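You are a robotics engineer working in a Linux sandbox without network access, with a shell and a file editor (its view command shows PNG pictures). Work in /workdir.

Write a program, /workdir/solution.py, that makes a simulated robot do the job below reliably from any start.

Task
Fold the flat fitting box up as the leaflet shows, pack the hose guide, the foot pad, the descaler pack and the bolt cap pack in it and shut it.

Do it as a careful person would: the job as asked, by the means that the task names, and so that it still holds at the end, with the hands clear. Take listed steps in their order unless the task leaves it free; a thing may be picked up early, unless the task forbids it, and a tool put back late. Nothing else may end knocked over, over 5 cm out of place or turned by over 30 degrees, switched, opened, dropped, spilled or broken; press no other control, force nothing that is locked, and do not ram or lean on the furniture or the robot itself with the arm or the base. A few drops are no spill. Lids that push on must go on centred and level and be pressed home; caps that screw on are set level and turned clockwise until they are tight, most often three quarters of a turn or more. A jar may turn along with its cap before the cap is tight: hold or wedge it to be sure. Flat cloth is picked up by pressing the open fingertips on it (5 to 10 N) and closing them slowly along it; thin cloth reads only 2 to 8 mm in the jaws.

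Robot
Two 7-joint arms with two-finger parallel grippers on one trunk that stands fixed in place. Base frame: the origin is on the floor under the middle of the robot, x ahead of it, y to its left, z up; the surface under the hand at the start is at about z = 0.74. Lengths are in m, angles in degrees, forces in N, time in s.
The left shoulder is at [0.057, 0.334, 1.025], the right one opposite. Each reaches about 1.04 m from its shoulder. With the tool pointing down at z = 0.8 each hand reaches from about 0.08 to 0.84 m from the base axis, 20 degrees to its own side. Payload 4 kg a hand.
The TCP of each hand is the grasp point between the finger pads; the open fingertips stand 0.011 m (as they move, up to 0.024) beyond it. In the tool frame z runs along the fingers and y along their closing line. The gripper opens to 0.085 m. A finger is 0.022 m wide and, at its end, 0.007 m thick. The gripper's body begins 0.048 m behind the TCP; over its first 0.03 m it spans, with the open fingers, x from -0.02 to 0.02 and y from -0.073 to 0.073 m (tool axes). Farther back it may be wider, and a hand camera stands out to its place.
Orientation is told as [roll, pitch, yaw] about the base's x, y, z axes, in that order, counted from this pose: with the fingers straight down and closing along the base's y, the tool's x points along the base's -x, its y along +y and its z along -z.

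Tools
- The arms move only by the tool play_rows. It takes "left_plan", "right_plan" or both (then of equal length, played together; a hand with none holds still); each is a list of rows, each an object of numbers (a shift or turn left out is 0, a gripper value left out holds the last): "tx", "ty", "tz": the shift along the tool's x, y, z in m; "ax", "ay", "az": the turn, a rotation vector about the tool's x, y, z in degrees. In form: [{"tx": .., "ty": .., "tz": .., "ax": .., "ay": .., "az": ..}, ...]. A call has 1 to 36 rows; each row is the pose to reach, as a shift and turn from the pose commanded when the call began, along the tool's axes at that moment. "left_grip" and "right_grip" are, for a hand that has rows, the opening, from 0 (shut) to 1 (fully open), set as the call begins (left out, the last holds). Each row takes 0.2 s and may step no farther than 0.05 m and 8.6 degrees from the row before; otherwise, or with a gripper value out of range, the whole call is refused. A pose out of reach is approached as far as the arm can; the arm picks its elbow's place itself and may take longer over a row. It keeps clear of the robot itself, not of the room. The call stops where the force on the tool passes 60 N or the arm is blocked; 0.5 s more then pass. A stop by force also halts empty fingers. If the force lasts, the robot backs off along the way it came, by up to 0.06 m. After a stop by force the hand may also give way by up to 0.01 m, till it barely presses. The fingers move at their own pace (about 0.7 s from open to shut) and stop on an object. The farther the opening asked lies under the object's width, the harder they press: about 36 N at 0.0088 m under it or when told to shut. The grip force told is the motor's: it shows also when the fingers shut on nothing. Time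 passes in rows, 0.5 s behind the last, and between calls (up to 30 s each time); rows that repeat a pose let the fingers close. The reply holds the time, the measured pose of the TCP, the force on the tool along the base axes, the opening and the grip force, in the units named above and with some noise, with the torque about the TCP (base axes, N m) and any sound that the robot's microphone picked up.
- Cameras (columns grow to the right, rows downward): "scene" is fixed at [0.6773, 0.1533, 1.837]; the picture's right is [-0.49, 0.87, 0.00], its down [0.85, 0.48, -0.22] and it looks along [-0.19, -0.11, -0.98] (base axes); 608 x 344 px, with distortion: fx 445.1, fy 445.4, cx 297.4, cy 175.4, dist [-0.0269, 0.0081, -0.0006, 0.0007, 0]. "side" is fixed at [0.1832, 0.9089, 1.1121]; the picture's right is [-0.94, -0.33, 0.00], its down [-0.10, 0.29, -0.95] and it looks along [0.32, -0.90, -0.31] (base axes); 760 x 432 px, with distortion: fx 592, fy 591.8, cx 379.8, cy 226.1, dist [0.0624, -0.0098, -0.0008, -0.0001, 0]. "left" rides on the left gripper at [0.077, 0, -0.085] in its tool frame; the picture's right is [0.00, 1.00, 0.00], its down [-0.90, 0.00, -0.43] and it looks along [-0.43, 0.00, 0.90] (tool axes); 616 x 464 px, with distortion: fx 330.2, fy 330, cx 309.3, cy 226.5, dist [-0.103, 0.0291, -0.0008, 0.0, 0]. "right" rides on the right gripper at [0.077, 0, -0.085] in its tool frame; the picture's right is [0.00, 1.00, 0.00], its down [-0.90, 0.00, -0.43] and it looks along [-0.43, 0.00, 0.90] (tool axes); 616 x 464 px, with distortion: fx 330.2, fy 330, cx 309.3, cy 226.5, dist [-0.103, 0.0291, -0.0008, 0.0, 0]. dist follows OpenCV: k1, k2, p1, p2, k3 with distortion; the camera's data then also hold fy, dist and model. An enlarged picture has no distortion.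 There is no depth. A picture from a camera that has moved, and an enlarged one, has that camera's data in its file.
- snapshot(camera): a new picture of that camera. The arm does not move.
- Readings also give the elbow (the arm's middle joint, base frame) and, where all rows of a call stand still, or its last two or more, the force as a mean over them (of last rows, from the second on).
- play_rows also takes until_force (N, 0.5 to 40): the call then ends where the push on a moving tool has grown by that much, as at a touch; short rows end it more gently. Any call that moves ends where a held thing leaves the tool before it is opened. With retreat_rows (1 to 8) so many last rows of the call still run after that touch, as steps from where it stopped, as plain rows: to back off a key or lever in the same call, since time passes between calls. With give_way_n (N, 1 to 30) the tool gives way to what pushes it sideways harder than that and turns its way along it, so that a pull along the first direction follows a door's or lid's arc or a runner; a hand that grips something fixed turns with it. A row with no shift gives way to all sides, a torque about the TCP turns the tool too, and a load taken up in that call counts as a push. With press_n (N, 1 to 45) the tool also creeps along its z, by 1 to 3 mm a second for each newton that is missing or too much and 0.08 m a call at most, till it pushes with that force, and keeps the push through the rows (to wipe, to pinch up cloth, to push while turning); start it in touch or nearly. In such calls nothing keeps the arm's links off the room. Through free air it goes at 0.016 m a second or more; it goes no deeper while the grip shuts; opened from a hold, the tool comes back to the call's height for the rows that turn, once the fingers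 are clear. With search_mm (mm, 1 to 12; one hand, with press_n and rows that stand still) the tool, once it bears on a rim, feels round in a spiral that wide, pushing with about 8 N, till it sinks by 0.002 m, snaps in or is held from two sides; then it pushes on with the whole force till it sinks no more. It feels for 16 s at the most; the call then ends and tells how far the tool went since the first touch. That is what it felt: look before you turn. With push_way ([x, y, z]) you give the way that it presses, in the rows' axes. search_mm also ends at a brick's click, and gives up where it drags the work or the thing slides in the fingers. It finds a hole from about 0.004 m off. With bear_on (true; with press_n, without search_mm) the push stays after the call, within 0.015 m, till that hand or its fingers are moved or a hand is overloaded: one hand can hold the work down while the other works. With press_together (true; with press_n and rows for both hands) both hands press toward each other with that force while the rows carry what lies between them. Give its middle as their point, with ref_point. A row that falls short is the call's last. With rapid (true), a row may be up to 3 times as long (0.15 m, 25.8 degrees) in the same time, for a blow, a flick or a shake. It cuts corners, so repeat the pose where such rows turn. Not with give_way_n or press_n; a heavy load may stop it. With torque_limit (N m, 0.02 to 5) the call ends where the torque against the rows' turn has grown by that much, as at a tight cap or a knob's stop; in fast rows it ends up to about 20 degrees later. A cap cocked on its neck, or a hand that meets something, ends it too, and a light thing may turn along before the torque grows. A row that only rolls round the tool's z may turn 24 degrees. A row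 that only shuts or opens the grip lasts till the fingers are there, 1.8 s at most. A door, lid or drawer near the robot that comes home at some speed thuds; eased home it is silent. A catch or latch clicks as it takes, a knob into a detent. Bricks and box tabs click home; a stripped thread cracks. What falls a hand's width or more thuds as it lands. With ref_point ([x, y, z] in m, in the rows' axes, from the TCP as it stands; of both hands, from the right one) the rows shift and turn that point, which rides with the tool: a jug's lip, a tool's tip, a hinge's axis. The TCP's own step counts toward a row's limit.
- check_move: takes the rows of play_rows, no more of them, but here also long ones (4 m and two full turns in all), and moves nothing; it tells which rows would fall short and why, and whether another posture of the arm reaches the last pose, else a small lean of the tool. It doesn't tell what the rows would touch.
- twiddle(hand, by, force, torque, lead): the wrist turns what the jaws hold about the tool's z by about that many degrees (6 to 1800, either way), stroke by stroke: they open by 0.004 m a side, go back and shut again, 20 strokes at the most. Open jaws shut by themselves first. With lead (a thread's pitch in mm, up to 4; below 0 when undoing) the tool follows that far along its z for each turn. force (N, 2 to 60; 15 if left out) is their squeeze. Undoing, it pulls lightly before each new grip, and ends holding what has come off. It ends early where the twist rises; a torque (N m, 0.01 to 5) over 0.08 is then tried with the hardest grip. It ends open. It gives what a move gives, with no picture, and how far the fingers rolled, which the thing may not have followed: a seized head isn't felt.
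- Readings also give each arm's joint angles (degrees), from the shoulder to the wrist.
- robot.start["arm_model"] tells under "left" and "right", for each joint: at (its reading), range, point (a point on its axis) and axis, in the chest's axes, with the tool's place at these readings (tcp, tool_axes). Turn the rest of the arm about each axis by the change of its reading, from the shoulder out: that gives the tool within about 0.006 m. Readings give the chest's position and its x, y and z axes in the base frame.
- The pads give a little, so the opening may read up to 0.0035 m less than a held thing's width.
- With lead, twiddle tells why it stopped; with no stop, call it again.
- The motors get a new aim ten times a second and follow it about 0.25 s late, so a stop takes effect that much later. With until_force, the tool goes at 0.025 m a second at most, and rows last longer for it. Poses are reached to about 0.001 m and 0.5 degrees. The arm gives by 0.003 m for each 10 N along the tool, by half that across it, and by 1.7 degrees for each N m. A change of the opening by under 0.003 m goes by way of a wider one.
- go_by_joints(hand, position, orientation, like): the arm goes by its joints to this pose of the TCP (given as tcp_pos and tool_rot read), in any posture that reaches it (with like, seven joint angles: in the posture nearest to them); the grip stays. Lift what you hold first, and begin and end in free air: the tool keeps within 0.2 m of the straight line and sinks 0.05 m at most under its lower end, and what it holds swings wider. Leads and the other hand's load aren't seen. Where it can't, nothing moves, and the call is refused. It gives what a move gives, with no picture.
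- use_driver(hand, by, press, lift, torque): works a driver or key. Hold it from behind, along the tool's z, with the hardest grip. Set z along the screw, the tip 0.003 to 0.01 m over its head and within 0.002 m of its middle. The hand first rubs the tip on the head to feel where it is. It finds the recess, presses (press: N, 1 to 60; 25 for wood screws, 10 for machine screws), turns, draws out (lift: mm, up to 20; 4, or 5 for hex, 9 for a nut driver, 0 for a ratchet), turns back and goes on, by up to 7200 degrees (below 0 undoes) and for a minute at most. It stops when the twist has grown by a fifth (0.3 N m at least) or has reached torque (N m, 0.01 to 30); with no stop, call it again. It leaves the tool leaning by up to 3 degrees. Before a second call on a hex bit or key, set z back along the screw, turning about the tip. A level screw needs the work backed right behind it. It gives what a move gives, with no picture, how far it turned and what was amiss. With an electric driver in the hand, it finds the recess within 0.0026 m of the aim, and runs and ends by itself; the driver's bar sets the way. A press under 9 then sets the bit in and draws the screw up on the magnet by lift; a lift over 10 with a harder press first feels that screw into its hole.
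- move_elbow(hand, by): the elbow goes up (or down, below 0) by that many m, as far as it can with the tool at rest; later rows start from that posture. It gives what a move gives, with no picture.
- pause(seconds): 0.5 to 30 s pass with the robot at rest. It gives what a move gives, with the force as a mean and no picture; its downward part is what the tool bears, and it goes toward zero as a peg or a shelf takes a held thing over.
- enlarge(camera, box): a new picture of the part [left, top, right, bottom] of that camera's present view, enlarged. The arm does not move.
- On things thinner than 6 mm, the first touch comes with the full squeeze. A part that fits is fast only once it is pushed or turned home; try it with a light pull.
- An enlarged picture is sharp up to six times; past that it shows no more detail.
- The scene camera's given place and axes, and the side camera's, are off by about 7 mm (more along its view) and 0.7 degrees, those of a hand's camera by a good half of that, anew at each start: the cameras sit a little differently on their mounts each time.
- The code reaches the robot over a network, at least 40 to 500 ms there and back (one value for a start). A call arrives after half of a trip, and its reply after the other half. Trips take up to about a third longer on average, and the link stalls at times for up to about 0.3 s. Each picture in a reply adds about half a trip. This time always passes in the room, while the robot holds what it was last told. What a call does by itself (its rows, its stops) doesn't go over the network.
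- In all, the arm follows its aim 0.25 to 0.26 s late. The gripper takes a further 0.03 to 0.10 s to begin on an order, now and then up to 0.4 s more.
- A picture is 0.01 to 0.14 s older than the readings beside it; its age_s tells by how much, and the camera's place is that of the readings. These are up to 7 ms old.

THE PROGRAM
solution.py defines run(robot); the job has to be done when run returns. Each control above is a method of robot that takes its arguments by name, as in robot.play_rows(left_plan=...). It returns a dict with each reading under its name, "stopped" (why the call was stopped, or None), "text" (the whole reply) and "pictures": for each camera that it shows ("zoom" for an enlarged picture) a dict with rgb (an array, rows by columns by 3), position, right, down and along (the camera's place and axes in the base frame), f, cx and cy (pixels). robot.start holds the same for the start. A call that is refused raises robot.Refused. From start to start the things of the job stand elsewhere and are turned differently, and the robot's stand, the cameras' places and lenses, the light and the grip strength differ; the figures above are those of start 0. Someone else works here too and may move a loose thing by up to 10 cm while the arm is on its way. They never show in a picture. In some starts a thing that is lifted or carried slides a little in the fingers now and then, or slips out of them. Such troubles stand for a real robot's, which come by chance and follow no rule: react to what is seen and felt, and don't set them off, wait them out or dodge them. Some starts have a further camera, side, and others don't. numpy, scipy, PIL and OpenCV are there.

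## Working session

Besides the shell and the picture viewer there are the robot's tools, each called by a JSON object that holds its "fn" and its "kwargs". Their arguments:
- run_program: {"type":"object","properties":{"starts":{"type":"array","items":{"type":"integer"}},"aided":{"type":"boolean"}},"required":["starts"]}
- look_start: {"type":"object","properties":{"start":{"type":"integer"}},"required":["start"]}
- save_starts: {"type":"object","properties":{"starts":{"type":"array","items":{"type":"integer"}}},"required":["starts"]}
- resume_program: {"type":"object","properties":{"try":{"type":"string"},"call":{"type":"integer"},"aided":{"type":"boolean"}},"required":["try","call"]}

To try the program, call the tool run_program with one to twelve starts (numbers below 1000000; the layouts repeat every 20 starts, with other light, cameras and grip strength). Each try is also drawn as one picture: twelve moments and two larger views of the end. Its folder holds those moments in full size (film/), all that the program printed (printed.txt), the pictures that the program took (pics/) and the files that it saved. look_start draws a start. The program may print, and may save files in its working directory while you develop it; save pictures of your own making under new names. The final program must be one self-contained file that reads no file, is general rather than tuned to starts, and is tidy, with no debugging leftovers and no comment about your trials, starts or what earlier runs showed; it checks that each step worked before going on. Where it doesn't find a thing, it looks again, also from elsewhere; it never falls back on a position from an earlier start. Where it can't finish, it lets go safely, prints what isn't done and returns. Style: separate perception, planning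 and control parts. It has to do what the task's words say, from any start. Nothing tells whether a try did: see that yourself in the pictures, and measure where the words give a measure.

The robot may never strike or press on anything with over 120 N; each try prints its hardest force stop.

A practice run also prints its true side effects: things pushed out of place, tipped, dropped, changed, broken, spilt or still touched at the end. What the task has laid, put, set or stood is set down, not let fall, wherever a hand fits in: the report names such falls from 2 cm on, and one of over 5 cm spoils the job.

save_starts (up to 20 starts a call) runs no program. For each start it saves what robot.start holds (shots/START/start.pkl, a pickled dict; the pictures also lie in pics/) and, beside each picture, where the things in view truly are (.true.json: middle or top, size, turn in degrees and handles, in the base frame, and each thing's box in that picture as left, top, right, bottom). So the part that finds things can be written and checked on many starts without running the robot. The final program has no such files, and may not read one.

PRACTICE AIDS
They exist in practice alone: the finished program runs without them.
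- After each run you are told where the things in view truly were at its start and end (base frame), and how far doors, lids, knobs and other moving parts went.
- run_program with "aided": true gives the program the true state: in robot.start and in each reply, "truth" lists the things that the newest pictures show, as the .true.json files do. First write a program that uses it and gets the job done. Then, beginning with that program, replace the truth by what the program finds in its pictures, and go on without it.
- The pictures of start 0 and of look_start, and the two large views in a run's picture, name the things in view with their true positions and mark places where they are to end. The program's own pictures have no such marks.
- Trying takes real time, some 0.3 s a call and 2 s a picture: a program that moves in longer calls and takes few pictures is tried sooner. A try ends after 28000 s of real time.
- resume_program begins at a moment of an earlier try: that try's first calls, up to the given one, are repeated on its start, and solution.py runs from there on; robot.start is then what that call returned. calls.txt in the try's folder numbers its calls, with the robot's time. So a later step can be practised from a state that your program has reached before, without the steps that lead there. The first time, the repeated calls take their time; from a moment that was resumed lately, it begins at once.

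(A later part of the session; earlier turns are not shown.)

View /workdir/pics/all_scene.png

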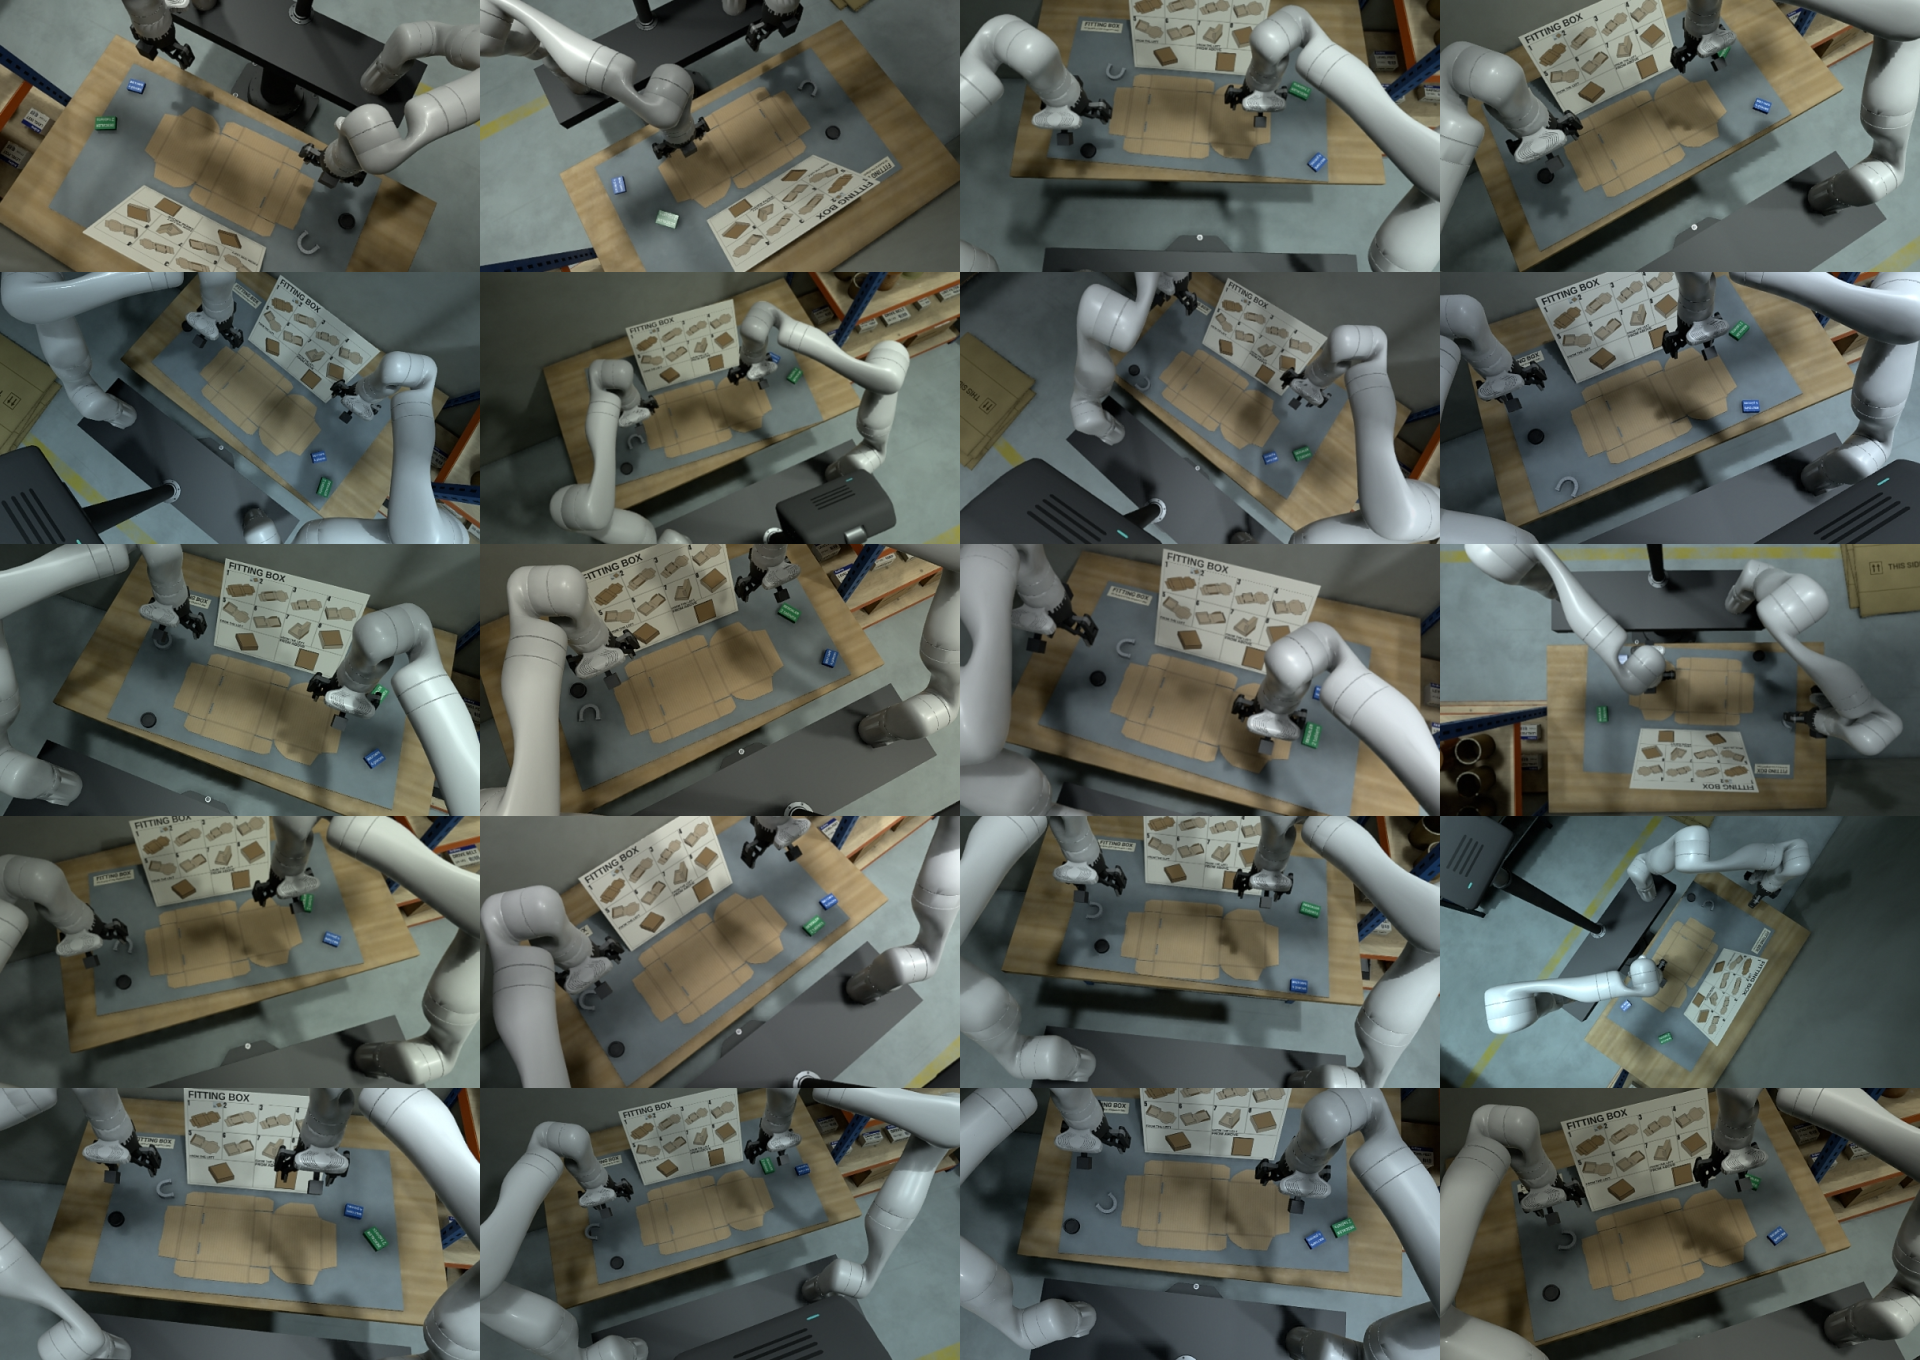

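```bash
cd /workdir; python3 -c "
import json,glob
for i in range(20):
    T={}
    for f in glob.glob(f'shots/{i}/pics/*.true.json'):
        for t in json.load(open(f))['things']: T[t['name']]=t
    print(i, len(T))
    for n in ['flat fitting box','flat fitting box inside','hose guide','foot pad','descaler pack','bolt cap pack']:
        t=T.get(n)
        print('   ',n,t and {k:v for k,v in t.items() if k not in('box','name')})
    print('    ',[n for n in T if 'box' not in n])
"; python3 -c "import mujoco; print(mujoco.__version__)"; python3 -c "
import importlib.metadata as m
print(sorted((d.metadata['Name'],d.version) for d in m.distributions()))"
```

```text
0 16
    flat fitting box {'centre': [0.544, 0.112, 0.75], 'size': [0.178, 0.163, 0.003], 'yaw': -177.0, 'tilt': 0, 'foot_top_z': [0.749, 0.752]}
    flat fitting box inside {'top': [0.544, 0.11, 0.752], 'size': [0.151, 0.126], 'yaw': -177.0}
    hose guide {'centre': [0.635, 0.36, 0.757], 'size': [0.066, 0.051, 0.017], 'yaw': -113.0, 'tilt': 0, 'foot_top_z': [0.749, 0.766]}
    foot pad {'centre': [0.516, 0.437, 0.757], 'size': [0.048, 0.048, 0.017], 'yaw': 99.0, 'tilt': 0, 'foot_top_z': [0.749, 0.766]}
    descaler pack {'centre': [0.615, -0.373, 0.757], 'size': [0.066, 0.042, 0.017], 'yaw': -59.0, 'tilt': 0, 'foot_top_z': [0.749, 0.766]}
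    bolt cap pack {'centre': [0.46, -0.355, 0.757], 'size': [0.052, 0.038, 0.017], 'yaw': 102.0, 'tilt': 0, 'foot_top_z': [0.749, 0.766]}
     ['hose guide', 'foot pad', 'descaler pack', 'bolt cap pack']
1 16
    flat fitting box {'centre': [0.55, 0.099, 0.75], 'size': [0.178, 0.163, 0.003], 'yaw': -180.0, 'tilt': 0, 'foot_top_z': [0.749, 0.752]}
    flat fitting box inside {'top': [0.55, 0.098, 0.752], 'size': [0.151, 0.126], 'yaw': -180.0}
    hose guide {'centre': [0.502, 0.372, 0.757], 'size': [0.066, 0.051, 0.017], 'yaw': 31.0, 'tilt': 0, 'foot_top_z': [0.749, 0.766]}
    foot pad {'centre': [0.685, 0.345, 0.757], 'size': [0.048, 0.048, 0.017], 'yaw': -55.0, 'tilt': 0, 'foot_top_z': [0.749, 0.766]}
    descaler pack {'centre': [0.648, -0.285, 0.757], 'size': [0.066, 0.042, 0.017], 'yaw': -137.0, 'tilt': 0, 'foot_top_z': [0.749, 0.766]}
    bolt cap pack {'centre': [0.471, -0.371, 0.757], 'size': [0.052, 0.038, 0.017], 'yaw': -15.0, 'tilt': 0, 'foot_top_z': [0.749, 0.766]}
     ['hose guide', 'foot pad', 'descaler pack', 'bolt cap pack']
2 16
    flat fitting box {'centre': [0.592, 0.107, 0.75], 'size': [0.178, 0.163, 0.003], 'yaw': 176.0, 'tilt': 0, 'foot_top_z': [0.749, 0.752]}
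    flat fitting box inside {'top': [0.592, 0.105, 0.752], 'size': [0.151, 0.126], 'yaw': 176.0}
    hose guide {'centre': [0.739, 0.303, 0.757], 'size': [0.066, 0.051, 0.017], 'yaw': 72.0, 'tilt': 0, 'foot_top_z': [0.749, 0.766]}
    foot pad {'centre': [0.462, 0.362, 0.757], 'size': [0.048, 0.048, 0.017], 'yaw': -34.0, 'tilt': 0, 'foot_top_z': [0.749, 0.766]}
    descaler pack {'centre': [0.683, -0.327, 0.757], 'size': [0.066, 0.042, 0.017], 'yaw': 63.0, 'tilt': 0, 'foot_top_z': [0.749, 0.766]}
    bolt cap pack {'centre': [0.438, -0.365, 0.757], 'size': [0.052, 0.038, 0.017], 'yaw': 135.0, 'tilt': 0, 'foot_top_z': [0.749, 0.766]}
     ['hose guide', 'foot pad', 'descaler pack', 'bolt cap pack']
3 16
    flat fitting box {'centre': [0.523, 0.104, 0.75], 'size': [0.178, 0.163, 0.003], 'yaw': 179.0, 'tilt': 0, 'foot_top_z': [0.749, 0.752]}
    flat fitting box inside {'top': [0.523, 0.103, 0.752], 'size': [0.151, 0.126], 'yaw': 179.0}
    hose guide {'centre': [0.679, 0.402, 0.757], 'size': [0.066, 0.051, 0.017], 'yaw': 2.0, 'tilt': 0, 'foot_top_z': [0.749, 0.766]}
    foot pad {'centre': [0.547, 0.381, 0.757], 'size': [0.048, 0.048, 0.017], 'yaw': 81.0, 'tilt': 0, 'foot_top_z': [0.749, 0.766]}
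    descaler pack {'centre': [0.65, -0.33, 0.757], 'size': [0.066, 0.042, 0.017], 'yaw': 123.0, 'tilt': 0, 'foot_top_z': [0.749, 0.766]}
    bolt cap pack {'centre': [0.408, -0.338, 0.757], 'size': [0.052, 0.038, 0.017], 'yaw': -143.0, 'tilt': 0, 'foot_top_z': [0.749, 0.766]}
     ['hose guide', 'foot pad', 'descaler pack', 'bolt cap pack']
4 16
    flat fitting box {'centre': [0.451, 0.005, 0.75], 'size': [0.178, 0.163, 0.003], 'yaw': 176.0, 'tilt': 0, 'foot_top_z': [0.749, 0.752]}
    flat fitting box inside {'top': [0.451, 0.003, 0.752], 'size': [0.151, 0.126], 'yaw': 176.0}
    hose guide {'centre': [0.605, 0.229, 0.757], 'size': [0.066, 0.051, 0.017], 'yaw': 98.0, 'tilt': 0, 'foot_top_z': [0.749, 0.766]}
    foot pad {'centre': [0.515, 0.376, 0.757], 'size': [0.048, 0.048, 0.017], 'yaw': -42.0, 'tilt': 0, 'foot_top_z': [0.749, 0.766]}
    descaler pack {'centre': [0.319, -0.464, 0.757], 'size': [0.066, 0.042, 0.017], 'yaw': -164.0, 'tilt': 0, 'foot_top_z': [0.749, 0.766]}
    bolt cap pack {'centre': [0.4, -0.381, 0.757], 'size': [0.052, 0.038, 0.017], 'yaw': -40.0, 'tilt': 0, 'foot_top_z': [0.749, 0.766]}
     ['hose guide', 'foot pad', 'descaler pack', 'bolt cap pack', 'leaflet']
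5 16
    flat fitting box {'centre': [0.511, 0.103, 0.75], 'size': [0.178, 0.163, 0.003], 'yaw': 174.0, 'tilt': 0, 'foot_top_z': [0.749, 0.752]}
    flat fitting box inside {'top': [0.51, 0.101, 0.752], 'size': [0.151, 0.126], 'yaw': 174.0}
    hose guide {'centre': [0.508, 0.345, 0.757], 'size': [0.066, 0.051, 0.017], 'yaw': -85.0, 'tilt': 0, 'foot_top_z': [0.749, 0.766]}
    foot pad {'centre': [0.415, 0.414, 0.757], 'size': [0.048, 0.048, 0.017], 'yaw': -35.0, 'tilt': 0, 'foot_top_z': [0.749, 0.766]}
    descaler pack {'centre': [0.502, -0.377, 0.757], 'size': [0.066, 0.042, 0.017], 'yaw': 120.0, 'tilt': 0, 'foot_top_z': [0.749, 0.766]}
    bolt cap pack {'centre': [0.614, -0.33, 0.757], 'size': [0.052, 0.038, 0.017], 'yaw': 35.0, 'tilt': 0, 'foot_top_z': [0.749, 0.766]}
     ['hose guide', 'foot pad', 'descaler pack', 'bolt cap pack']
6 16
    flat fitting box {'centre': [0.45, 0.16, 0.75], 'size': [0.178, 0.163, 0.003], 'yaw': -177.0, 'tilt': 0, 'foot_top_z': [0.749, 0.752]}
    flat fitting box inside {'top': [0.45, 0.159, 0.752], 'size': [0.151, 0.126], 'yaw': -177.0}
    hose guide {'centre': [0.291, 0.37, 0.757], 'size': [0.066, 0.051, 0.017], 'yaw': 173.0, 'tilt': 0, 'foot_top_z': [0.749, 0.766]}
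    foot pad {'centre': [0.314, 0.452, 0.757], 'size': [0.048, 0.048, 0.017], 'yaw': 122.0, 'tilt': 0, 'foot_top_z': [0.749, 0.766]}
    descaler pack {'centre': [0.479, -0.312, 0.757], 'size': [0.066, 0.042, 0.017], 'yaw': -32.0, 'tilt': 0, 'foot_top_z': [0.749, 0.766]}
    bolt cap pack {'centre': [0.384, -0.223, 0.757], 'size': [0.052, 0.038, 0.017], 'yaw': 147.0, 'tilt': 0, 'foot_top_z': [0.749, 0.766]}
     ['hose guide', 'foot pad', 'descaler pack', 'bolt cap pack']
7 16
    flat fitting box {'centre': [0.478, 0.092, 0.75], 'size': [0.178, 0.163, 0.003], 'yaw': -178.0, 'tilt': 0, 'foot_top_z': [0.749, 0.752]}
    flat fitting box inside {'top': [0.478, 0.09, 0.752], 'size': [0.151, 0.126], 'yaw': -178.0}
    hose guide {'centre': [0.326, 0.36, 0.757], 'size': [0.066, 0.051, 0.017], 'yaw': -133.0, 'tilt': 0, 'foot_top_z': [0.749, 0.766]}
    foot pad {'centre': [0.511, 0.411, 0.757], 'size': [0.048, 0.048, 0.017], 'yaw': -5.0, 'tilt': 0, 'foot_top_z': [0.749, 0.766]}
    descaler pack {'centre': [0.61, -0.343, 0.757], 'size': [0.066, 0.042, 0.017], 'yaw': 116.0, 'tilt': 0, 'foot_top_z': [0.749, 0.766]}
    bolt cap pack {'centre': [0.342, -0.249, 0.757], 'size': [0.052, 0.038, 0.017], 'yaw': 68.0, 'tilt': 0, 'foot_top_z': [0.749, 0.766]}
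     ['hose guide', 'foot pad', 'descaler pack', 'bolt cap pack']
8 16
    flat fitting box {'centre': [0.489, -0.052, 0.75], 'size': [0.178, 0.163, 0.003], 'yaw': -177.0, 'tilt': 0, 'foot_top_z': [0.749, 0.752]}
    flat fitting box inside {'top': [0.489, -0.054, 0.752], 'size': [0.151, 0.126], 'yaw': -177.0}
    hose guide {'centre': [0.595, 0.26, 0.757], 'size': [0.066, 0.051, 0.017], 'yaw': 126.0, 'tilt': 0, 'foot_top_z': [0.749, 0.766]}
    foot pad {'centre': [0.329, 0.188, 0.757], 'size': [0.048, 0.048, 0.017], 'yaw': -58.0, 'tilt': 0, 'foot_top_z': [0.749, 0.766]}
    descaler pack {'centre': [0.662, -0.463, 0.757], 'size': [0.066, 0.042, 0.017], 'yaw': -21.0, 'tilt': 0, 'foot_top_z': [0.749, 0.766]}
    bolt cap pack {'centre': [0.459, -0.496, 0.757], 'size': [0.052, 0.038, 0.017], 'yaw': -37.0, 'tilt': 0, 'foot_top_z': [0.749, 0.766]}
     ['hose guide', 'foot pad', 'descaler pack', 'bolt cap pack']
9 16
    flat fitting box {'centre': [0.448, 0.146, 0.75], 'size': [0.178, 0.163, 0.003], 'yaw': 177.0, 'tilt': 0, 'foot_top_z': [0.749, 0.752]}
    flat fitting box inside {'top': [0.448, 0.145, 0.752], 'size': [0.151, 0.126], 'yaw': 177.0}
    hose guide {'centre': [0.494, 0.427, 0.757], 'size': [0.066, 0.051, 0.017], 'yaw': -111.0, 'tilt': 0, 'foot_top_z': [0.749, 0.766]}
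    foot pad {'centre': [0.576, 0.436, 0.757], 'size': [0.048, 0.048, 0.017], 'yaw': 95.0, 'tilt': 0, 'foot_top_z': [0.749, 0.766]}
    descaler pack {'centre': [0.514, -0.287, 0.757], 'size': [0.066, 0.042, 0.017], 'yaw': -149.0, 'tilt': 0, 'foot_top_z': [0.749, 0.766]}
    bolt cap pack {'centre': [0.318, -0.324, 0.757], 'size': [0.052, 0.038, 0.017], 'yaw': -47.0, 'tilt': 0, 'foot_top_z': [0.749, 0.766]}
     ['hose guide', 'foot pad', 'descaler pack', 'bolt cap pack', 'leaflet']
10 16
    flat fitting box {'centre': [0.455, 0.208, 0.75], 'size': [0.178, 0.163, 0.003], 'yaw': 177.0, 'tilt': 0, 'foot_top_z': [0.749, 0.752]}
    flat fitting box inside {'top': [0.455, 0.207, 0.752], 'size': [0.151, 0.126], 'yaw': 177.0}
    hose guide {'centre': [0.589, 0.426, 0.757], 'size': [0.066, 0.051, 0.017], 'yaw': 3.0, 'tilt': 0, 'foot_top_z': [0.749, 0.766]}
    foot pad {'centre': [0.471, 0.473, 0.757], 'size': [0.048, 0.048, 0.017], 'yaw': 38.0, 'tilt': 0, 'foot_top_z': [0.749, 0.766]}
    descaler pack {'centre': [0.453, -0.174, 0.757], 'size': [0.066, 0.042, 0.017], 'yaw': -6.0, 'tilt': 0, 'foot_top_z': [0.749, 0.766]}
    bolt cap pack {'centre': [0.584, -0.191, 0.757], 'size': [0.052, 0.038, 0.017], 'yaw': 86.0, 'tilt': 0, 'foot_top_z': [0.749, 0.766]}
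     ['hose guide', 'foot pad', 'descaler pack', 'bolt cap pack']
11 16
    flat fitting box {'centre': [0.434, 0.205, 0.75], 'size': [0.178, 0.163, 0.003], 'yaw': 177.0, 'tilt': 0, 'foot_top_z': [0.749, 0.752]}
    flat fitting box inside {'top': [0.434, 0.203, 0.752], 'size': [0.151, 0.126], 'yaw': 177.0}
    hose guide {'centre': [0.56, 0.542, 0.757], 'size': [0.066, 0.051, 0.017], 'yaw': 155.0, 'tilt': 0, 'foot_top_z': [0.749, 0.766]}
    foot pad {'centre': [0.286, 0.421, 0.757], 'size': [0.048, 0.048, 0.017], 'yaw': -130.0, 'tilt': 0, 'foot_top_z': [0.749, 0.766]}
    descaler pack {'centre': [0.523, -0.242, 0.757], 'size': [0.066, 0.042, 0.017], 'yaw': -177.0, 'tilt': 0, 'foot_top_z': [0.749, 0.766]}
    bolt cap pack {'centre': [0.296, -0.159, 0.757], 'size': [0.052, 0.038, 0.017], 'yaw': -91.0, 'tilt': 0, 'foot_top_z': [0.749, 0.766]}
     ['hose guide', 'foot pad', 'descaler pack', 'bolt cap pack']
12 16
    flat fitting box {'centre': [0.568, 0.071, 0.75], 'size': [0.178, 0.163, 0.003], 'yaw': 176.0, 'tilt': 0, 'foot_top_z': [0.749, 0.752]}
    flat fitting box inside {'top': [0.568, 0.069, 0.752], 'size': [0.151, 0.126], 'yaw': 176.0}
    hose guide {'centre': [0.628, 0.332, 0.757], 'size': [0.066, 0.051, 0.017], 'yaw': -116.0, 'tilt': 0, 'foot_top_z': [0.749, 0.766]}
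    foot pad {'centre': [0.501, 0.357, 0.757], 'size': [0.048, 0.048, 0.017], 'yaw': 107.0, 'tilt': 0, 'foot_top_z': [0.749, 0.766]}
    descaler pack {'centre': [0.61, -0.316, 0.757], 'size': [0.066, 0.042, 0.017], 'yaw': -27.0, 'tilt': 0, 'foot_top_z': [0.749, 0.766]}
    bolt cap pack {'centre': [0.456, -0.353, 0.757], 'size': [0.052, 0.038, 0.017], 'yaw': 51.0, 'tilt': 0, 'foot_top_z': [0.749, 0.766]}
     ['hose guide', 'foot pad', 'descaler pack', 'bolt cap pack']
13 16
    flat fitting box {'centre': [0.441, 0.045, 0.75], 'size': [0.178, 0.163, 0.003], 'yaw': 179.0, 'tilt': 0, 'foot_top_z': [0.749, 0.752]}
    flat fitting box inside {'top': [0.441, 0.044, 0.752], 'size': [0.151, 0.126], 'yaw': 179.0}
    hose guide {'centre': [0.554, 0.383, 0.757], 'size': [0.066, 0.051, 0.017], 'yaw': -38.0, 'tilt': 0, 'foot_top_z': [0.749, 0.766]}
    foot pad {'centre': [0.373, 0.391, 0.757], 'size': [0.048, 0.048, 0.017], 'yaw': -17.0, 'tilt': 0, 'foot_top_z': [0.749, 0.766]}
    descaler pack {'centre': [0.31, -0.349, 0.757], 'size': [0.066, 0.042, 0.017], 'yaw': -88.0, 'tilt': 0, 'foot_top_z': [0.749, 0.766]}
    bolt cap pack {'centre': [0.345, -0.449, 0.757], 'size': [0.052, 0.038, 0.017], 'yaw': -94.0, 'tilt': 0, 'foot_top_z': [0.749, 0.766]}
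     ['hose guide', 'foot pad', 'descaler pack', 'bolt cap pack']
14 16
    flat fitting box {'centre': [0.497, 0.077, 0.75], 'size': [0.178, 0.163, 0.003], 'yaw': -179.0, 'tilt': 0, 'foot_top_z': [0.749, 0.752]}
    flat fitting box inside {'top': [0.497, 0.076, 0.752], 'size': [0.151, 0.126], 'yaw': -179.0}
    hose guide {'centre': [0.567, 0.385, 0.757], 'size': [0.066, 0.051, 0.017], 'yaw': 179.0, 'tilt': 0, 'foot_top_z': [0.749, 0.766]}
    foot pad {'centre': [0.438, 0.336, 0.757], 'size': [0.048, 0.048, 0.017], 'yaw': 19.0, 'tilt': 0, 'foot_top_z': [0.749, 0.766]}
    descaler pack {'centre': [0.645, -0.363, 0.757], 'size': [0.066, 0.042, 0.017], 'yaw': -104.0, 'tilt': 0, 'foot_top_z': [0.749, 0.766]}
    bolt cap pack {'centre': [0.363, -0.319, 0.757], 'size': [0.052, 0.038, 0.017], 'yaw': -93.0, 'tilt': 0, 'foot_top_z': [0.749, 0.766]}
     ['hose guide', 'foot pad', 'descaler pack', 'bolt cap pack']
15 16
    flat fitting box {'centre': [0.422, 0.162, 0.75], 'size': [0.178, 0.163, 0.003], 'yaw': -178.0, 'tilt': 0, 'foot_top_z': [0.749, 0.752]}
    flat fitting box inside {'top': [0.422, 0.16, 0.752], 'size': [0.151, 0.126], 'yaw': -178.0}
    hose guide {'centre': [0.38, 0.466, 0.757], 'size': [0.066, 0.051, 0.017], 'yaw': 9.0, 'tilt': 0, 'foot_top_z': [0.749, 0.766]}
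    foot pad {'centre': [0.276, 0.444, 0.757], 'size': [0.048, 0.048, 0.017], 'yaw': 130.0, 'tilt': 0, 'foot_top_z': [0.749, 0.766]}
    descaler pack {'centre': [0.587, -0.269, 0.757], 'size': [0.066, 0.042, 0.017], 'yaw': -123.0, 'tilt': 0, 'foot_top_z': [0.749, 0.766]}
    bolt cap pack {'centre': [0.315, -0.248, 0.757], 'size': [0.052, 0.038, 0.017], 'yaw': -102.0, 'tilt': 0, 'foot_top_z': [0.749, 0.766]}
     ['hose guide', 'foot pad', 'descaler pack', 'bolt cap pack']
16 16
    flat fitting box {'centre': [0.432, 0.071, 0.75], 'size': [0.178, 0.163, 0.003], 'yaw': -179.0, 'tilt': 0, 'foot_top_z': [0.749, 0.752]}
    flat fitting box inside {'top': [0.432, 0.069, 0.752], 'size': [0.151, 0.126], 'yaw': -179.0}
    hose guide {'centre': [0.565, 0.281, 0.757], 'size': [0.066, 0.051, 0.017], 'yaw': 19.0, 'tilt': 0, 'foot_top_z': [0.749, 0.766]}
    foot pad {'centre': [0.449, 0.412, 0.757], 'size': [0.048, 0.048, 0.017], 'yaw': 73.0, 'tilt': 0, 'foot_top_z': [0.749, 0.766]}
    descaler pack {'centre': [0.463, -0.377, 0.757], 'size': [0.066, 0.042, 0.017], 'yaw': 35.0, 'tilt': 0, 'foot_top_z': [0.749, 0.766]}
    bolt cap pack {'centre': [0.548, -0.314, 0.757], 'size': [0.052, 0.038, 0.017], 'yaw': 80.0, 'tilt': 0, 'foot_top_z': [0.749, 0.766]}
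     ['hose guide', 'foot pad', 'descaler pack', 'bolt cap pack']
17 16
    flat fitting box {'centre': [0.487, 0.02, 0.75], 'size': [0.178, 0.163, 0.003], 'yaw': 178.0, 'tilt': 0, 'foot_top_z': [0.749, 0.752]}
    flat fitting box inside {'top': [0.487, 0.018, 0.752], 'size': [0.151, 0.126], 'yaw': 178.0}
    hose guide {'centre': [0.524, 0.39, 0.757], 'size': [0.066, 0.051, 0.017], 'yaw': -19.0, 'tilt': 0, 'foot_top_z': [0.749, 0.766]}
    foot pad {'centre': [0.377, 0.323, 0.757], 'size': [0.048, 0.048, 0.017], 'yaw': 101.0, 'tilt': 0, 'foot_top_z': [0.749, 0.766]}
    descaler pack {'centre': [0.587, -0.348, 0.757], 'size': [0.066, 0.042, 0.017], 'yaw': 179.0, 'tilt': 0, 'foot_top_z': [0.749, 0.766]}
    bolt cap pack {'centre': [0.525, -0.479, 0.757], 'size': [0.052, 0.038, 0.017], 'yaw': 89.0, 'tilt': 0, 'foot_top_z': [0.749, 0.766]}
     ['hose guide', 'foot pad', 'descaler pack', 'bolt cap pack']
18 16
    flat fitting box {'centre': [0.44, 0.061, 0.75], 'size': [0.178, 0.163, 0.003], 'yaw': -178.0, 'tilt': 0, 'foot_top_z': [0.749, 0.752]}
    flat fitting box inside {'top': [0.44, 0.059, 0.752], 'size': [0.151, 0.126], 'yaw': -178.0}
    hose guide {'centre': [0.409, 0.297, 0.757], 'size': [0.066, 0.051, 0.017], 'yaw': 141.0, 'tilt': 0, 'foot_top_z': [0.749, 0.766]}
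    foot pad {'centre': [0.33, 0.402, 0.757], 'size': [0.048, 0.048, 0.017], 'yaw': 122.0, 'tilt': 0, 'foot_top_z': [0.749, 0.766]}
    descaler pack {'centre': [0.417, -0.439, 0.757], 'size': [0.066, 0.042, 0.017], 'yaw': 119.0, 'tilt': 0, 'foot_top_z': [0.749, 0.766]}
    bolt cap pack {'centre': [0.37, -0.353, 0.757], 'size': [0.052, 0.038, 0.017], 'yaw': 125.0, 'tilt': 0, 'foot_top_z': [0.749, 0.766]}
     ['hose guide', 'foot pad', 'descaler pack', 'bolt cap pack']
19 16
    flat fitting box {'centre': [0.463, 0.122, 0.75], 'size': [0.178, 0.163, 0.003], 'yaw': 180.0, 'tilt': 0, 'foot_top_z': [0.749, 0.752]}
    flat fitting box inside {'top': [0.463, 0.12, 0.752], 'size': [0.151, 0.126], 'yaw': 180.0}
    hose guide {'centre': [0.553, 0.351, 0.757], 'size': [0.066, 0.051, 0.017], 'yaw': 158.0, 'tilt': 0, 'foot_top_z': [0.749, 0.766]}
    foot pad {'centre': [0.407, 0.431, 0.757], 'size': [0.048, 0.048, 0.017], 'yaw': 112.0, 'tilt': 0, 'foot_top_z': [0.749, 0.766]}
    descaler pack {'centre': [0.579, -0.26, 0.757], 'size': [0.066, 0.042, 0.017], 'yaw': -133.0, 'tilt': 0, 'foot_top_z': [0.749, 0.766]}
    bolt cap pack {'centre': [0.372, -0.268, 0.757], 'size': [0.052, 0.038, 0.017], 'yaw': 109.0, 'tilt': 0, 'foot_top_z': [0.749, 0.766]}
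     ['hose guide', 'foot pad', 'descaler pack', 'bolt cap pack']
3.10.0
[('PyOpenGL', '3.1.10'), ('absl-py', '2.2.2'), ('etils', '1.12.0'), ('fsspec', '2024.12.0'), ('glfw', '2.10.0'), ('importlib_resources', '6.4.4'), ('mujoco', '3.10.0'), ('numpy', '2.3.5'), ('opencv-python-headless', '4.12.0.88'), ('pillow', '12.3.0'), ('scipy', '1.16.1'), ('typing_extensions', '4.15.0'), ('zipp', '3.21.0')]
```

```bash
cd /workdir; cat > solution.py <<'EOF'
import numpy as np, json
from scipy.spatial.transform import Rotation as Rot
from PIL import Image
R0=np.diag([-1.,1,-1])
def run(robot):
    print([t for t in robot.start.get('truth',[]) ])
    r=robot.go_by_joints(hand='right',position=[0.35,-0.45,1.1],orientation=[0,0,0])
    print(r['text'])
    r=robot.go_by_joints(hand='left',position=[0.50,0.05,1.05],orientation=[0,-35,0])
    print(r['text'])
    r=robot.snapshot(camera='left')
    print(r['text'], r.keys())
    r=robot.snapshot(camera='scene')
    for box in ([100,0,320,165],[290,0,510,165],[100,130,320,295],[290,130,510,295]):
        robot.enlarge(camera='left',box=box)
    r=robot.go_by_joints(hand='left',position=[0.60,0.05,1.05],orientation=[0,20,0])
    r=robot.snapshot(camera='left')
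    print(r['text'], r.get('truth'))
EOF
```

```text
(no output)
```

{"fn": "run_program", "kwargs": {"starts": [0], "aided": true}}

```text
start 0: the program crashed; ended at 8 s after 9 calls; force stops 0; side effects: none; picture: runs/002_start0/film.png
truly, at the start (base frame, m): flat fitting box middle [0.544, 0.112, 0.75], turned -177.0 degrees; hose guide middle [0.635, 0.36, 0.757], turned -113.0 degrees; flat fitting box inside top [0.544, 0.11, 0.752], turned -177.0 degrees; foot pad middle [0.516, 0.437, 0.757], turned 99.0 degrees; descaler pack middle [0.615, -0.373, 0.757], turned -59.0 degrees; bolt cap pack middle [0.46, -0.355, 0.757], turned 102.0 degrees; flat fitting box inner wall middle [0.535, 0.279, 0.75], turned to -0.0 degrees (shut 90.0, open 0.0); flat fitting box wall top middle [0.537, 0.25, 0.75], turned to -0.0 degrees (shut 90.0, open 0.0); flat fitting box right front ear middle [0.423, 0.213, 0.75], turned to -0.0 degrees (shut 90.0, open 0.0); flat fitting box front wall middle [0.538, 0.22, 0.75], turned to -0.0 degrees (shut 90.0, open 0.0); flat fitting box right side middle [0.428, 0.106, 0.75], turned to -0.0 degrees (shut 90.0, open 0.0); flat fitting box left front ear middle [0.654, 0.225, 0.75], turned to -0.0 degrees (shut 90.0, open 0.0); flat fitting box right lid wing middle [0.45, -0.108, 0.75], turned to 0.0 degrees (shut 90.0, open 0.0); flat fitting box left side middle [0.659, 0.118, 0.75], turned to -0.0 degrees (shut 90.0, open 0.0); flat fitting box lid flap middle [0.56, -0.197, 0.75], turned to 0.0 degrees (shut 90.0, open 0.0); flat fitting box lid middle [0.555, -0.099, 0.75], turned to 0.0 degrees (shut 90.0, open 0.0)
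truly, at the end (base frame, m): flat fitting box middle [0.544, 0.112, 0.75], turned -177.0 degrees; hose guide middle [0.635, 0.36, 0.757], turned -113.0 degrees; flat fitting box inside top [0.544, 0.11, 0.752], turned -177.0 degrees; foot pad middle [0.516, 0.437, 0.757], turned 99.0 degrees; descaler pack middle [0.615, -0.373, 0.757], turned -59.0 degrees; bolt cap pack middle [0.46, -0.355, 0.757], turned 102.0 degrees; flat fitting box back wall middle [0.549, 0.004, 0.75], turned to -0.0 degrees (shut 90.0, open 0.0); flat fitting box right back ear middle [0.434, -0.002, 0.75], turned to 0.0 degrees (shut 90.0, open 0.0); flat fitting box right side middle [0.428, 0.106, 0.75], turned to -0.0 degrees (shut 90.0, open 0.0); fitting box kit board middle [0.637, 0.048, 0.744], turned -87.0 degrees; flat fitting box lid middle [0.555, -0.099, 0.75], turned to 0.0 degrees (shut 90.0, open 0.0); flat fitting box right lid wing middle [0.45, -0.108, 0.75], turned to 0.0 degrees (shut 90.0, open 0.0); flat fitting box left back ear middle [0.665, 0.01, 0.75], turned to 0.0 degrees (shut 90.0, open 0.0); flat fitting box left side middle [0.659, 0.118, 0.75], turned to -0.0 degrees (shut 90.0, open 0.0); flat fitting box front wall middle [0.538, 0.22, 0.75], turned to -0.0 degrees (shut 90.0, open 0.0); flat fitting box right front ear middle [0.423, 0.213, 0.75], turned to -0.0 degrees (shut 90.0, open 0.0)
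truly, parts that move: flat fitting box inner wall turns from 90 (shut) to 0 (open) degrees: -0 at the start, -0 to -0 on the way, -0 at the end; flat fitting box wall top turns from 90 (shut) to 0 (open) degrees: -0 at the start, -0 to -0 on the way, -0 at the end; flat fitting box right front ear turns from 90 (shut) to 0 (open) degrees: -0 at the start, -0 to -0 on the way, -0 at the end; flat fitting box front wall turns from 90 (shut) to 0 (open) degrees: -0 at the start, -0 to -0 on the way, -0 at the end; flat fitting box right side turns from 90 (shut) to 0 (open) degrees: -0 at the start, -0 to -0 on the way, -0 at the end; flat fitting box left front ear turns from 90 (shut) to 0 (open) degrees: -0 at the start, -0 to -0 on the way, -0 at the end; flat fitting box right lid wing turns from 90 (shut) to 0 (open) degrees: 0 at the start, 0 to 0 on the way, 0 at the end; flat fitting box left side turns from 90 (shut) to 0 (open) degrees: -0 at the start, -0 to -0 on the way, -0 at the end
{'name': 'flat fitting box lid flap', 'centre': [0.56, -0.197, 0.75], 'handles': [[0.561, -0.212, 0.75]], 'moves': 'turns', 'axis': [-1.0, -0.05, 0.0], 'pivot': [0.559, -0.175, 0.75], 'now': 0.0, 'shut_open': [90.0, 0.0]}, {'name': 'flat fitting box lid', 'centre': [0.555, -0.099, 0.75], 'moves': 'turns', 'axis': [-1.0, -0.05, 0.0], 'pivot': [0.551, -0.023, 0.75], 'now': 0.0, 'shut_open': [90.0, 0.0]}]
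t: 3.7
left_tcp_pos: [0.4685, 0.2752, 1.0183]
left_tool_rot: [0.0, 0.0, 0.1]
left_wrist_force: [-0.2, 0.0, 0.1]
left_ft_torque: [0.0, -0.02, 0.01]
left_gripper_width: 0.0852
left_finger_force: 0.0
left_joint angles: [-37.8, 33.4, -73.9, 91.6, 32.5, 79.9, 140.5]
left_elbow: [0.2365, 0.4776, 1.3811]
right_tcp_pos: [0.3498, -0.45, 1.1]
right_tool_rot: [0.0, 0.0, 0.1]
right_wrist_force: [-0.1, -0.2, 0.1]
right_ft_torque: [0.0, 0.0, 0.03]
right_gripper_width: 0.0851
right_finger_force: 0.0
right_joint angles: [-83.0, 40.2, -112.2, 95.0, 37.4, 100.2, 152.7]
right_elbow: [0.0777, -0.5948, 1.3517]
chest position: [-0.0001, -0.0, 1.0249]
chest axes: [[1.0, -0.0001, 0.0], [0.0001, 1.0, 0.0], [0.0, 0.0, 1.0]]
t: 6.7
left_tcp_pos: [0.5005, 0.05, 1.0506]
left_tool_rot: [0.1, -35.1, 0.0]
left_wrist_force: [1.3, 0.7, 0.9]
left_ft_torque: [-0.03, 0.04, -0.01]
left_gripper_width: 0.0852
left_finger_force: 0.0
left_joint angles: [8.5, 20.8, -51.6, 99.7, 55.5, 57.9, 97.2]
left_elbow: [0.2039, 0.3156, 1.4207]
right_tcp_pos: [0.35, -0.4498, 1.1001]
right_tool_rot: [-0.1, 0.1, 0.1]
right_wrist_force: [-0.2, -0.8, -0.6]
right_ft_torque: [-0.02, -0.02, -0.01]
right_gripper_width: 0.0851
right_finger_force: 0.0
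right_joint angles: [-82.9, 40.1, -112.1, 94.9, 37.4, 100.2, 152.7]
right_elbow: [0.0824, -0.5961, 1.3478]
chest position: [0.0, -0.0, 1.0249]
chest axes: [[1.0, 0.0, 0.0], [0.0, 1.0, 0.0], [0.0, 0.0, 1.0]]
taken dict_keys(['stopped', 'text', 'taken', 'truth', 'pictures'])
Traceback (most recent call last):
  File "solution.py", line 16, in run
    r=robot.go_by_joints(hand='left',position=[0.60,0.05,1.05],orientation=[0,20,0])
Refused: it found no way there; nothing moved
```

```bash
cd /workdir; ls -R runs/002_start0; cat runs/002_start0/calls.txt; head -c 600 runs/002_start0/printed.txt; cat runs/002_start0/pics/*zoom*.json | head -c 1500
```

```text
runs/002_start0:
calls.txt
film
film.png
pics
printed.txt
solution.py

runs/002_start0/film:
00_0s.png
01_0s.png
02_7s.png
03_7s.png
04_7s.png
05_7s.png
06_7s.png
07_7s.png
08_7s.png
09_7s.png
10_8s.png
11_8s.png

runs/002_start0/pics:
000_left.json
000_left.png
000_right.json
000_right.png
000_scene.json
000_scene.png
000_side.json
000_side.png
004_left.json
004_left.png
005_scene.json
005_scene.png
006_zoom.json
006_zoom.png
007_zoom.json
007_zoom.png
008_zoom.json
008_zoom.png
009_zoom.json
009_zoom.png
1 3.7 s go_by_joints
2 6.7 s go_by_joints
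3 6.7 s snapshot
4 6.9 s snapshot
5 7.0 s enlarge
6 7.1 s enlarge
7 7.2 s enlarge
8 7.4 s enlarge
[{'name': 'flat fitting box', 'centre': [0.544, 0.112, 0.75], 'size': [0.178, 0.163, 0.003], 'yaw': -177.0, 'tilt': 0, 'foot_top_z': [0.749, 0.752]}, {'name': 'hose guide', 'centre': [0.635, 0.36, 0.757], 'size': [0.066, 0.051, 0.017], 'yaw': -113.0, 'tilt': 0, 'foot_top_z': [0.749, 0.766]}, {'name': 'flat fitting box inside', 'top': [0.544, 0.11, 0.752], 'size': [0.151, 0.126], 'yaw': -177.0}, {'name': 'foot pad', 'centre': [0.516, 0.437, 0.757], 'size': [0.048, 0.048, 0.017], 'yaw': 99.0, 'tilt': 0, 'foot_top_z': [0.749, 0.766]}, {'name': 'descaler pack', 'centre': [0.615, -0.373, 0.757], 's{"position": [0.3878, 0.0476, 1.0744], "right": [-0.0004, 1.0, 0.0005], "down": [0.4929, -0.0002, 0.8701], "along": [0.8701, 0.0006, -0.4929], "f": 835.7, "cx": 579.6, "cy": 618.1, "age_s": 0.047}{"position": [0.3879, 0.0477, 1.0743], "right": [-0.0003, 1.0, 0.0005], "down": [0.493, -0.0003, 0.87], "along": [0.87, 0.0006, -0.493], "f": 837.8, "cx": 59.3, "cy": 618.5, "age_s": 0.033}{"position": [0.3879, 0.0477, 1.0743], "right": [-0.0003, 1.0, 0.0005], "down": [0.4931, -0.0003, 0.8699], "along": [0.8699, 0.0006, -0.4931], "f": 882.5, "cx": 586.8, "cy": 270.1, "age_s": 0.03}{"position": [0.3879, 0.0477, 1.0743], "right": [-0.0003, 1.0, 0.0005], "down": [0.4932, -0.0003, 0.8699], "along": [0.8699, 0.0006, -0.4932], "f": 884.9, "cx": 52.9, "cy": 270.1, "age_s": 0.026}
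```

View /workdir/runs/002_start0/pics/004_left.png

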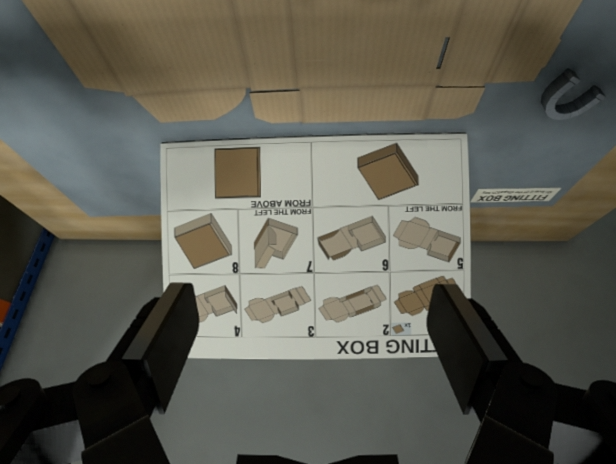

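View /workdir/runs/002_start0/film.png

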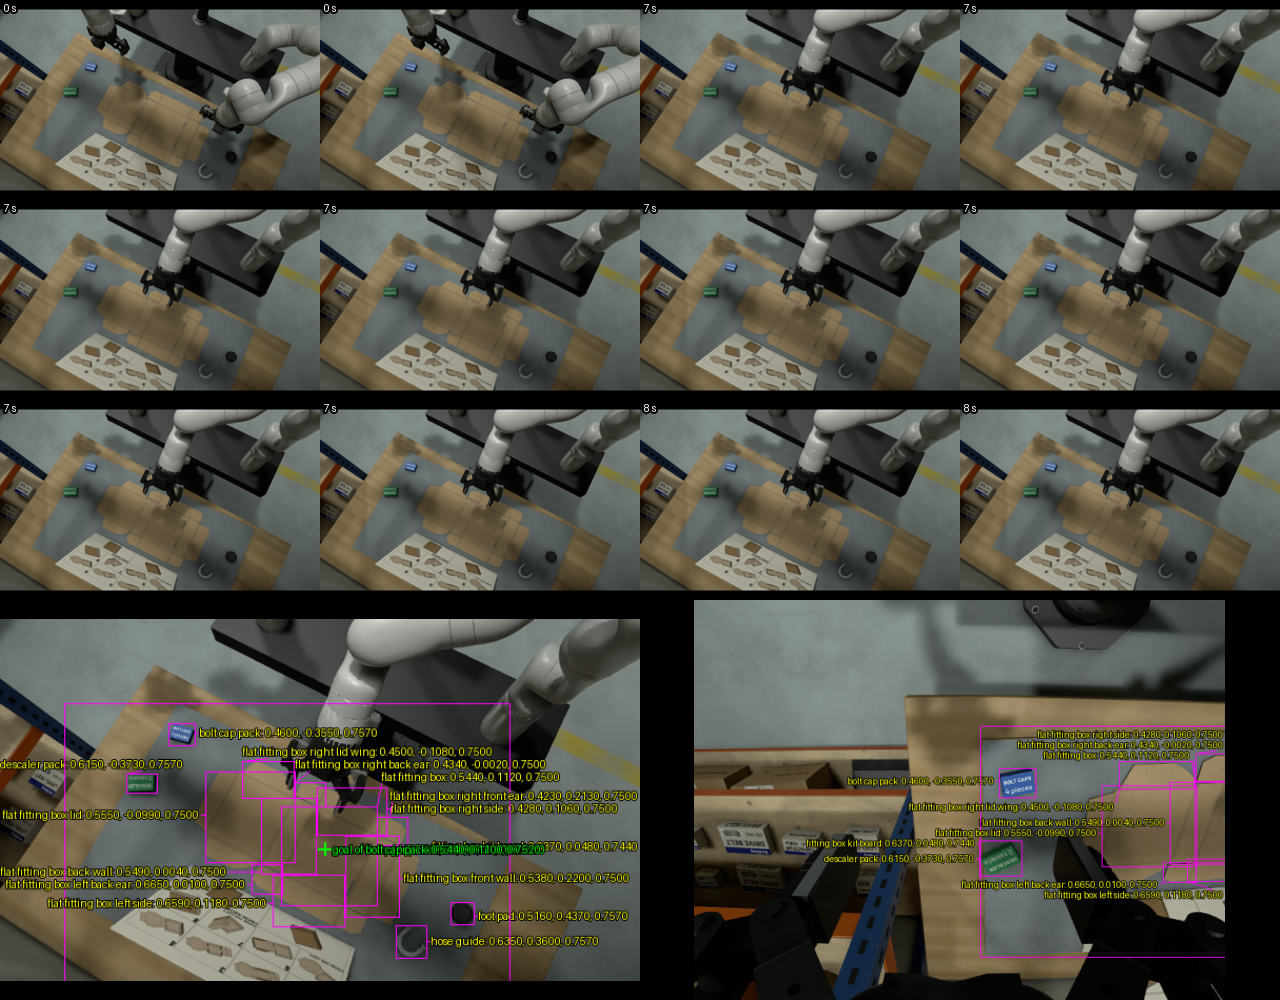

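```bash
cd /workdir; cat > solution.py <<'EOF'
import numpy as np, json, os
from scipy.spatial.transform import Rotation as Rot
from PIL import Image
R0=np.diag([-1.,1,-1])
def run(robot):
    print(os.getcwd(), os.listdir('.'))
    r=robot.go_by_joints(hand='right',position=[0.35,-0.45,1.1],orientation=[0,0,0])
    r=robot.go_by_joints(hand='left',position=[0.58,0.05,1.05],orientation=[0,-45,0])
    r=robot.snapshot(camera='left')
    p=r['pictures']['left']
    r=robot.go_by_joints(hand='left',position=[0.50,0.05,1.08],orientation=[0,-44,0])
    r=robot.snapshot(camera='left')
    r=robot.go_by_joints(hand='left',position=[0.50,0.05,1.05],orientation=[0,-35,0])
    for (x0,x1) in ((385,475),(308,398),(232,322),(160,250)):
        robot.enlarge(camera='left',box=[x0,203,x1,277])
    robot.enlarge(camera='left',box=[345,135,435,205])
    robot.enlarge(camera='left',box=[195,135,285,205])
    robot.enlarge(camera='left',box=[465,165,565,225])
    r=robot.go_by_joints(hand='left',position=[0.50,0.05,1.08],orientation=[0,-50,0])
    r=robot.snapshot(camera='left')
    robot.enlarge(camera='left',box=[310,160,470,280])
    robot.enlarge(camera='left',box=[160,160,320,280])
    r=robot.go_by_joints(hand='left',position=[0.50,0.03,1.08],orientation=[0,0,0])
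    r=robot.snapshot(camera='left')
    for x in (90,200,310,420):
        for y in (80,180):
            robot.enlarge(camera='left',box=[x,y,x+140,y+105])
    r=robot.snapshot(camera='side')
    robot.enlarge(camera='side',box=[190,200,460,360])
    robot.enlarge(camera='side',box=[190,280,330,360])
    robot.enlarge(camera='side',box=[300,280,440,360])
    robot.enlarge(camera='side',box=[320,200,460,280])
EOF
```

```text
(no output)
```

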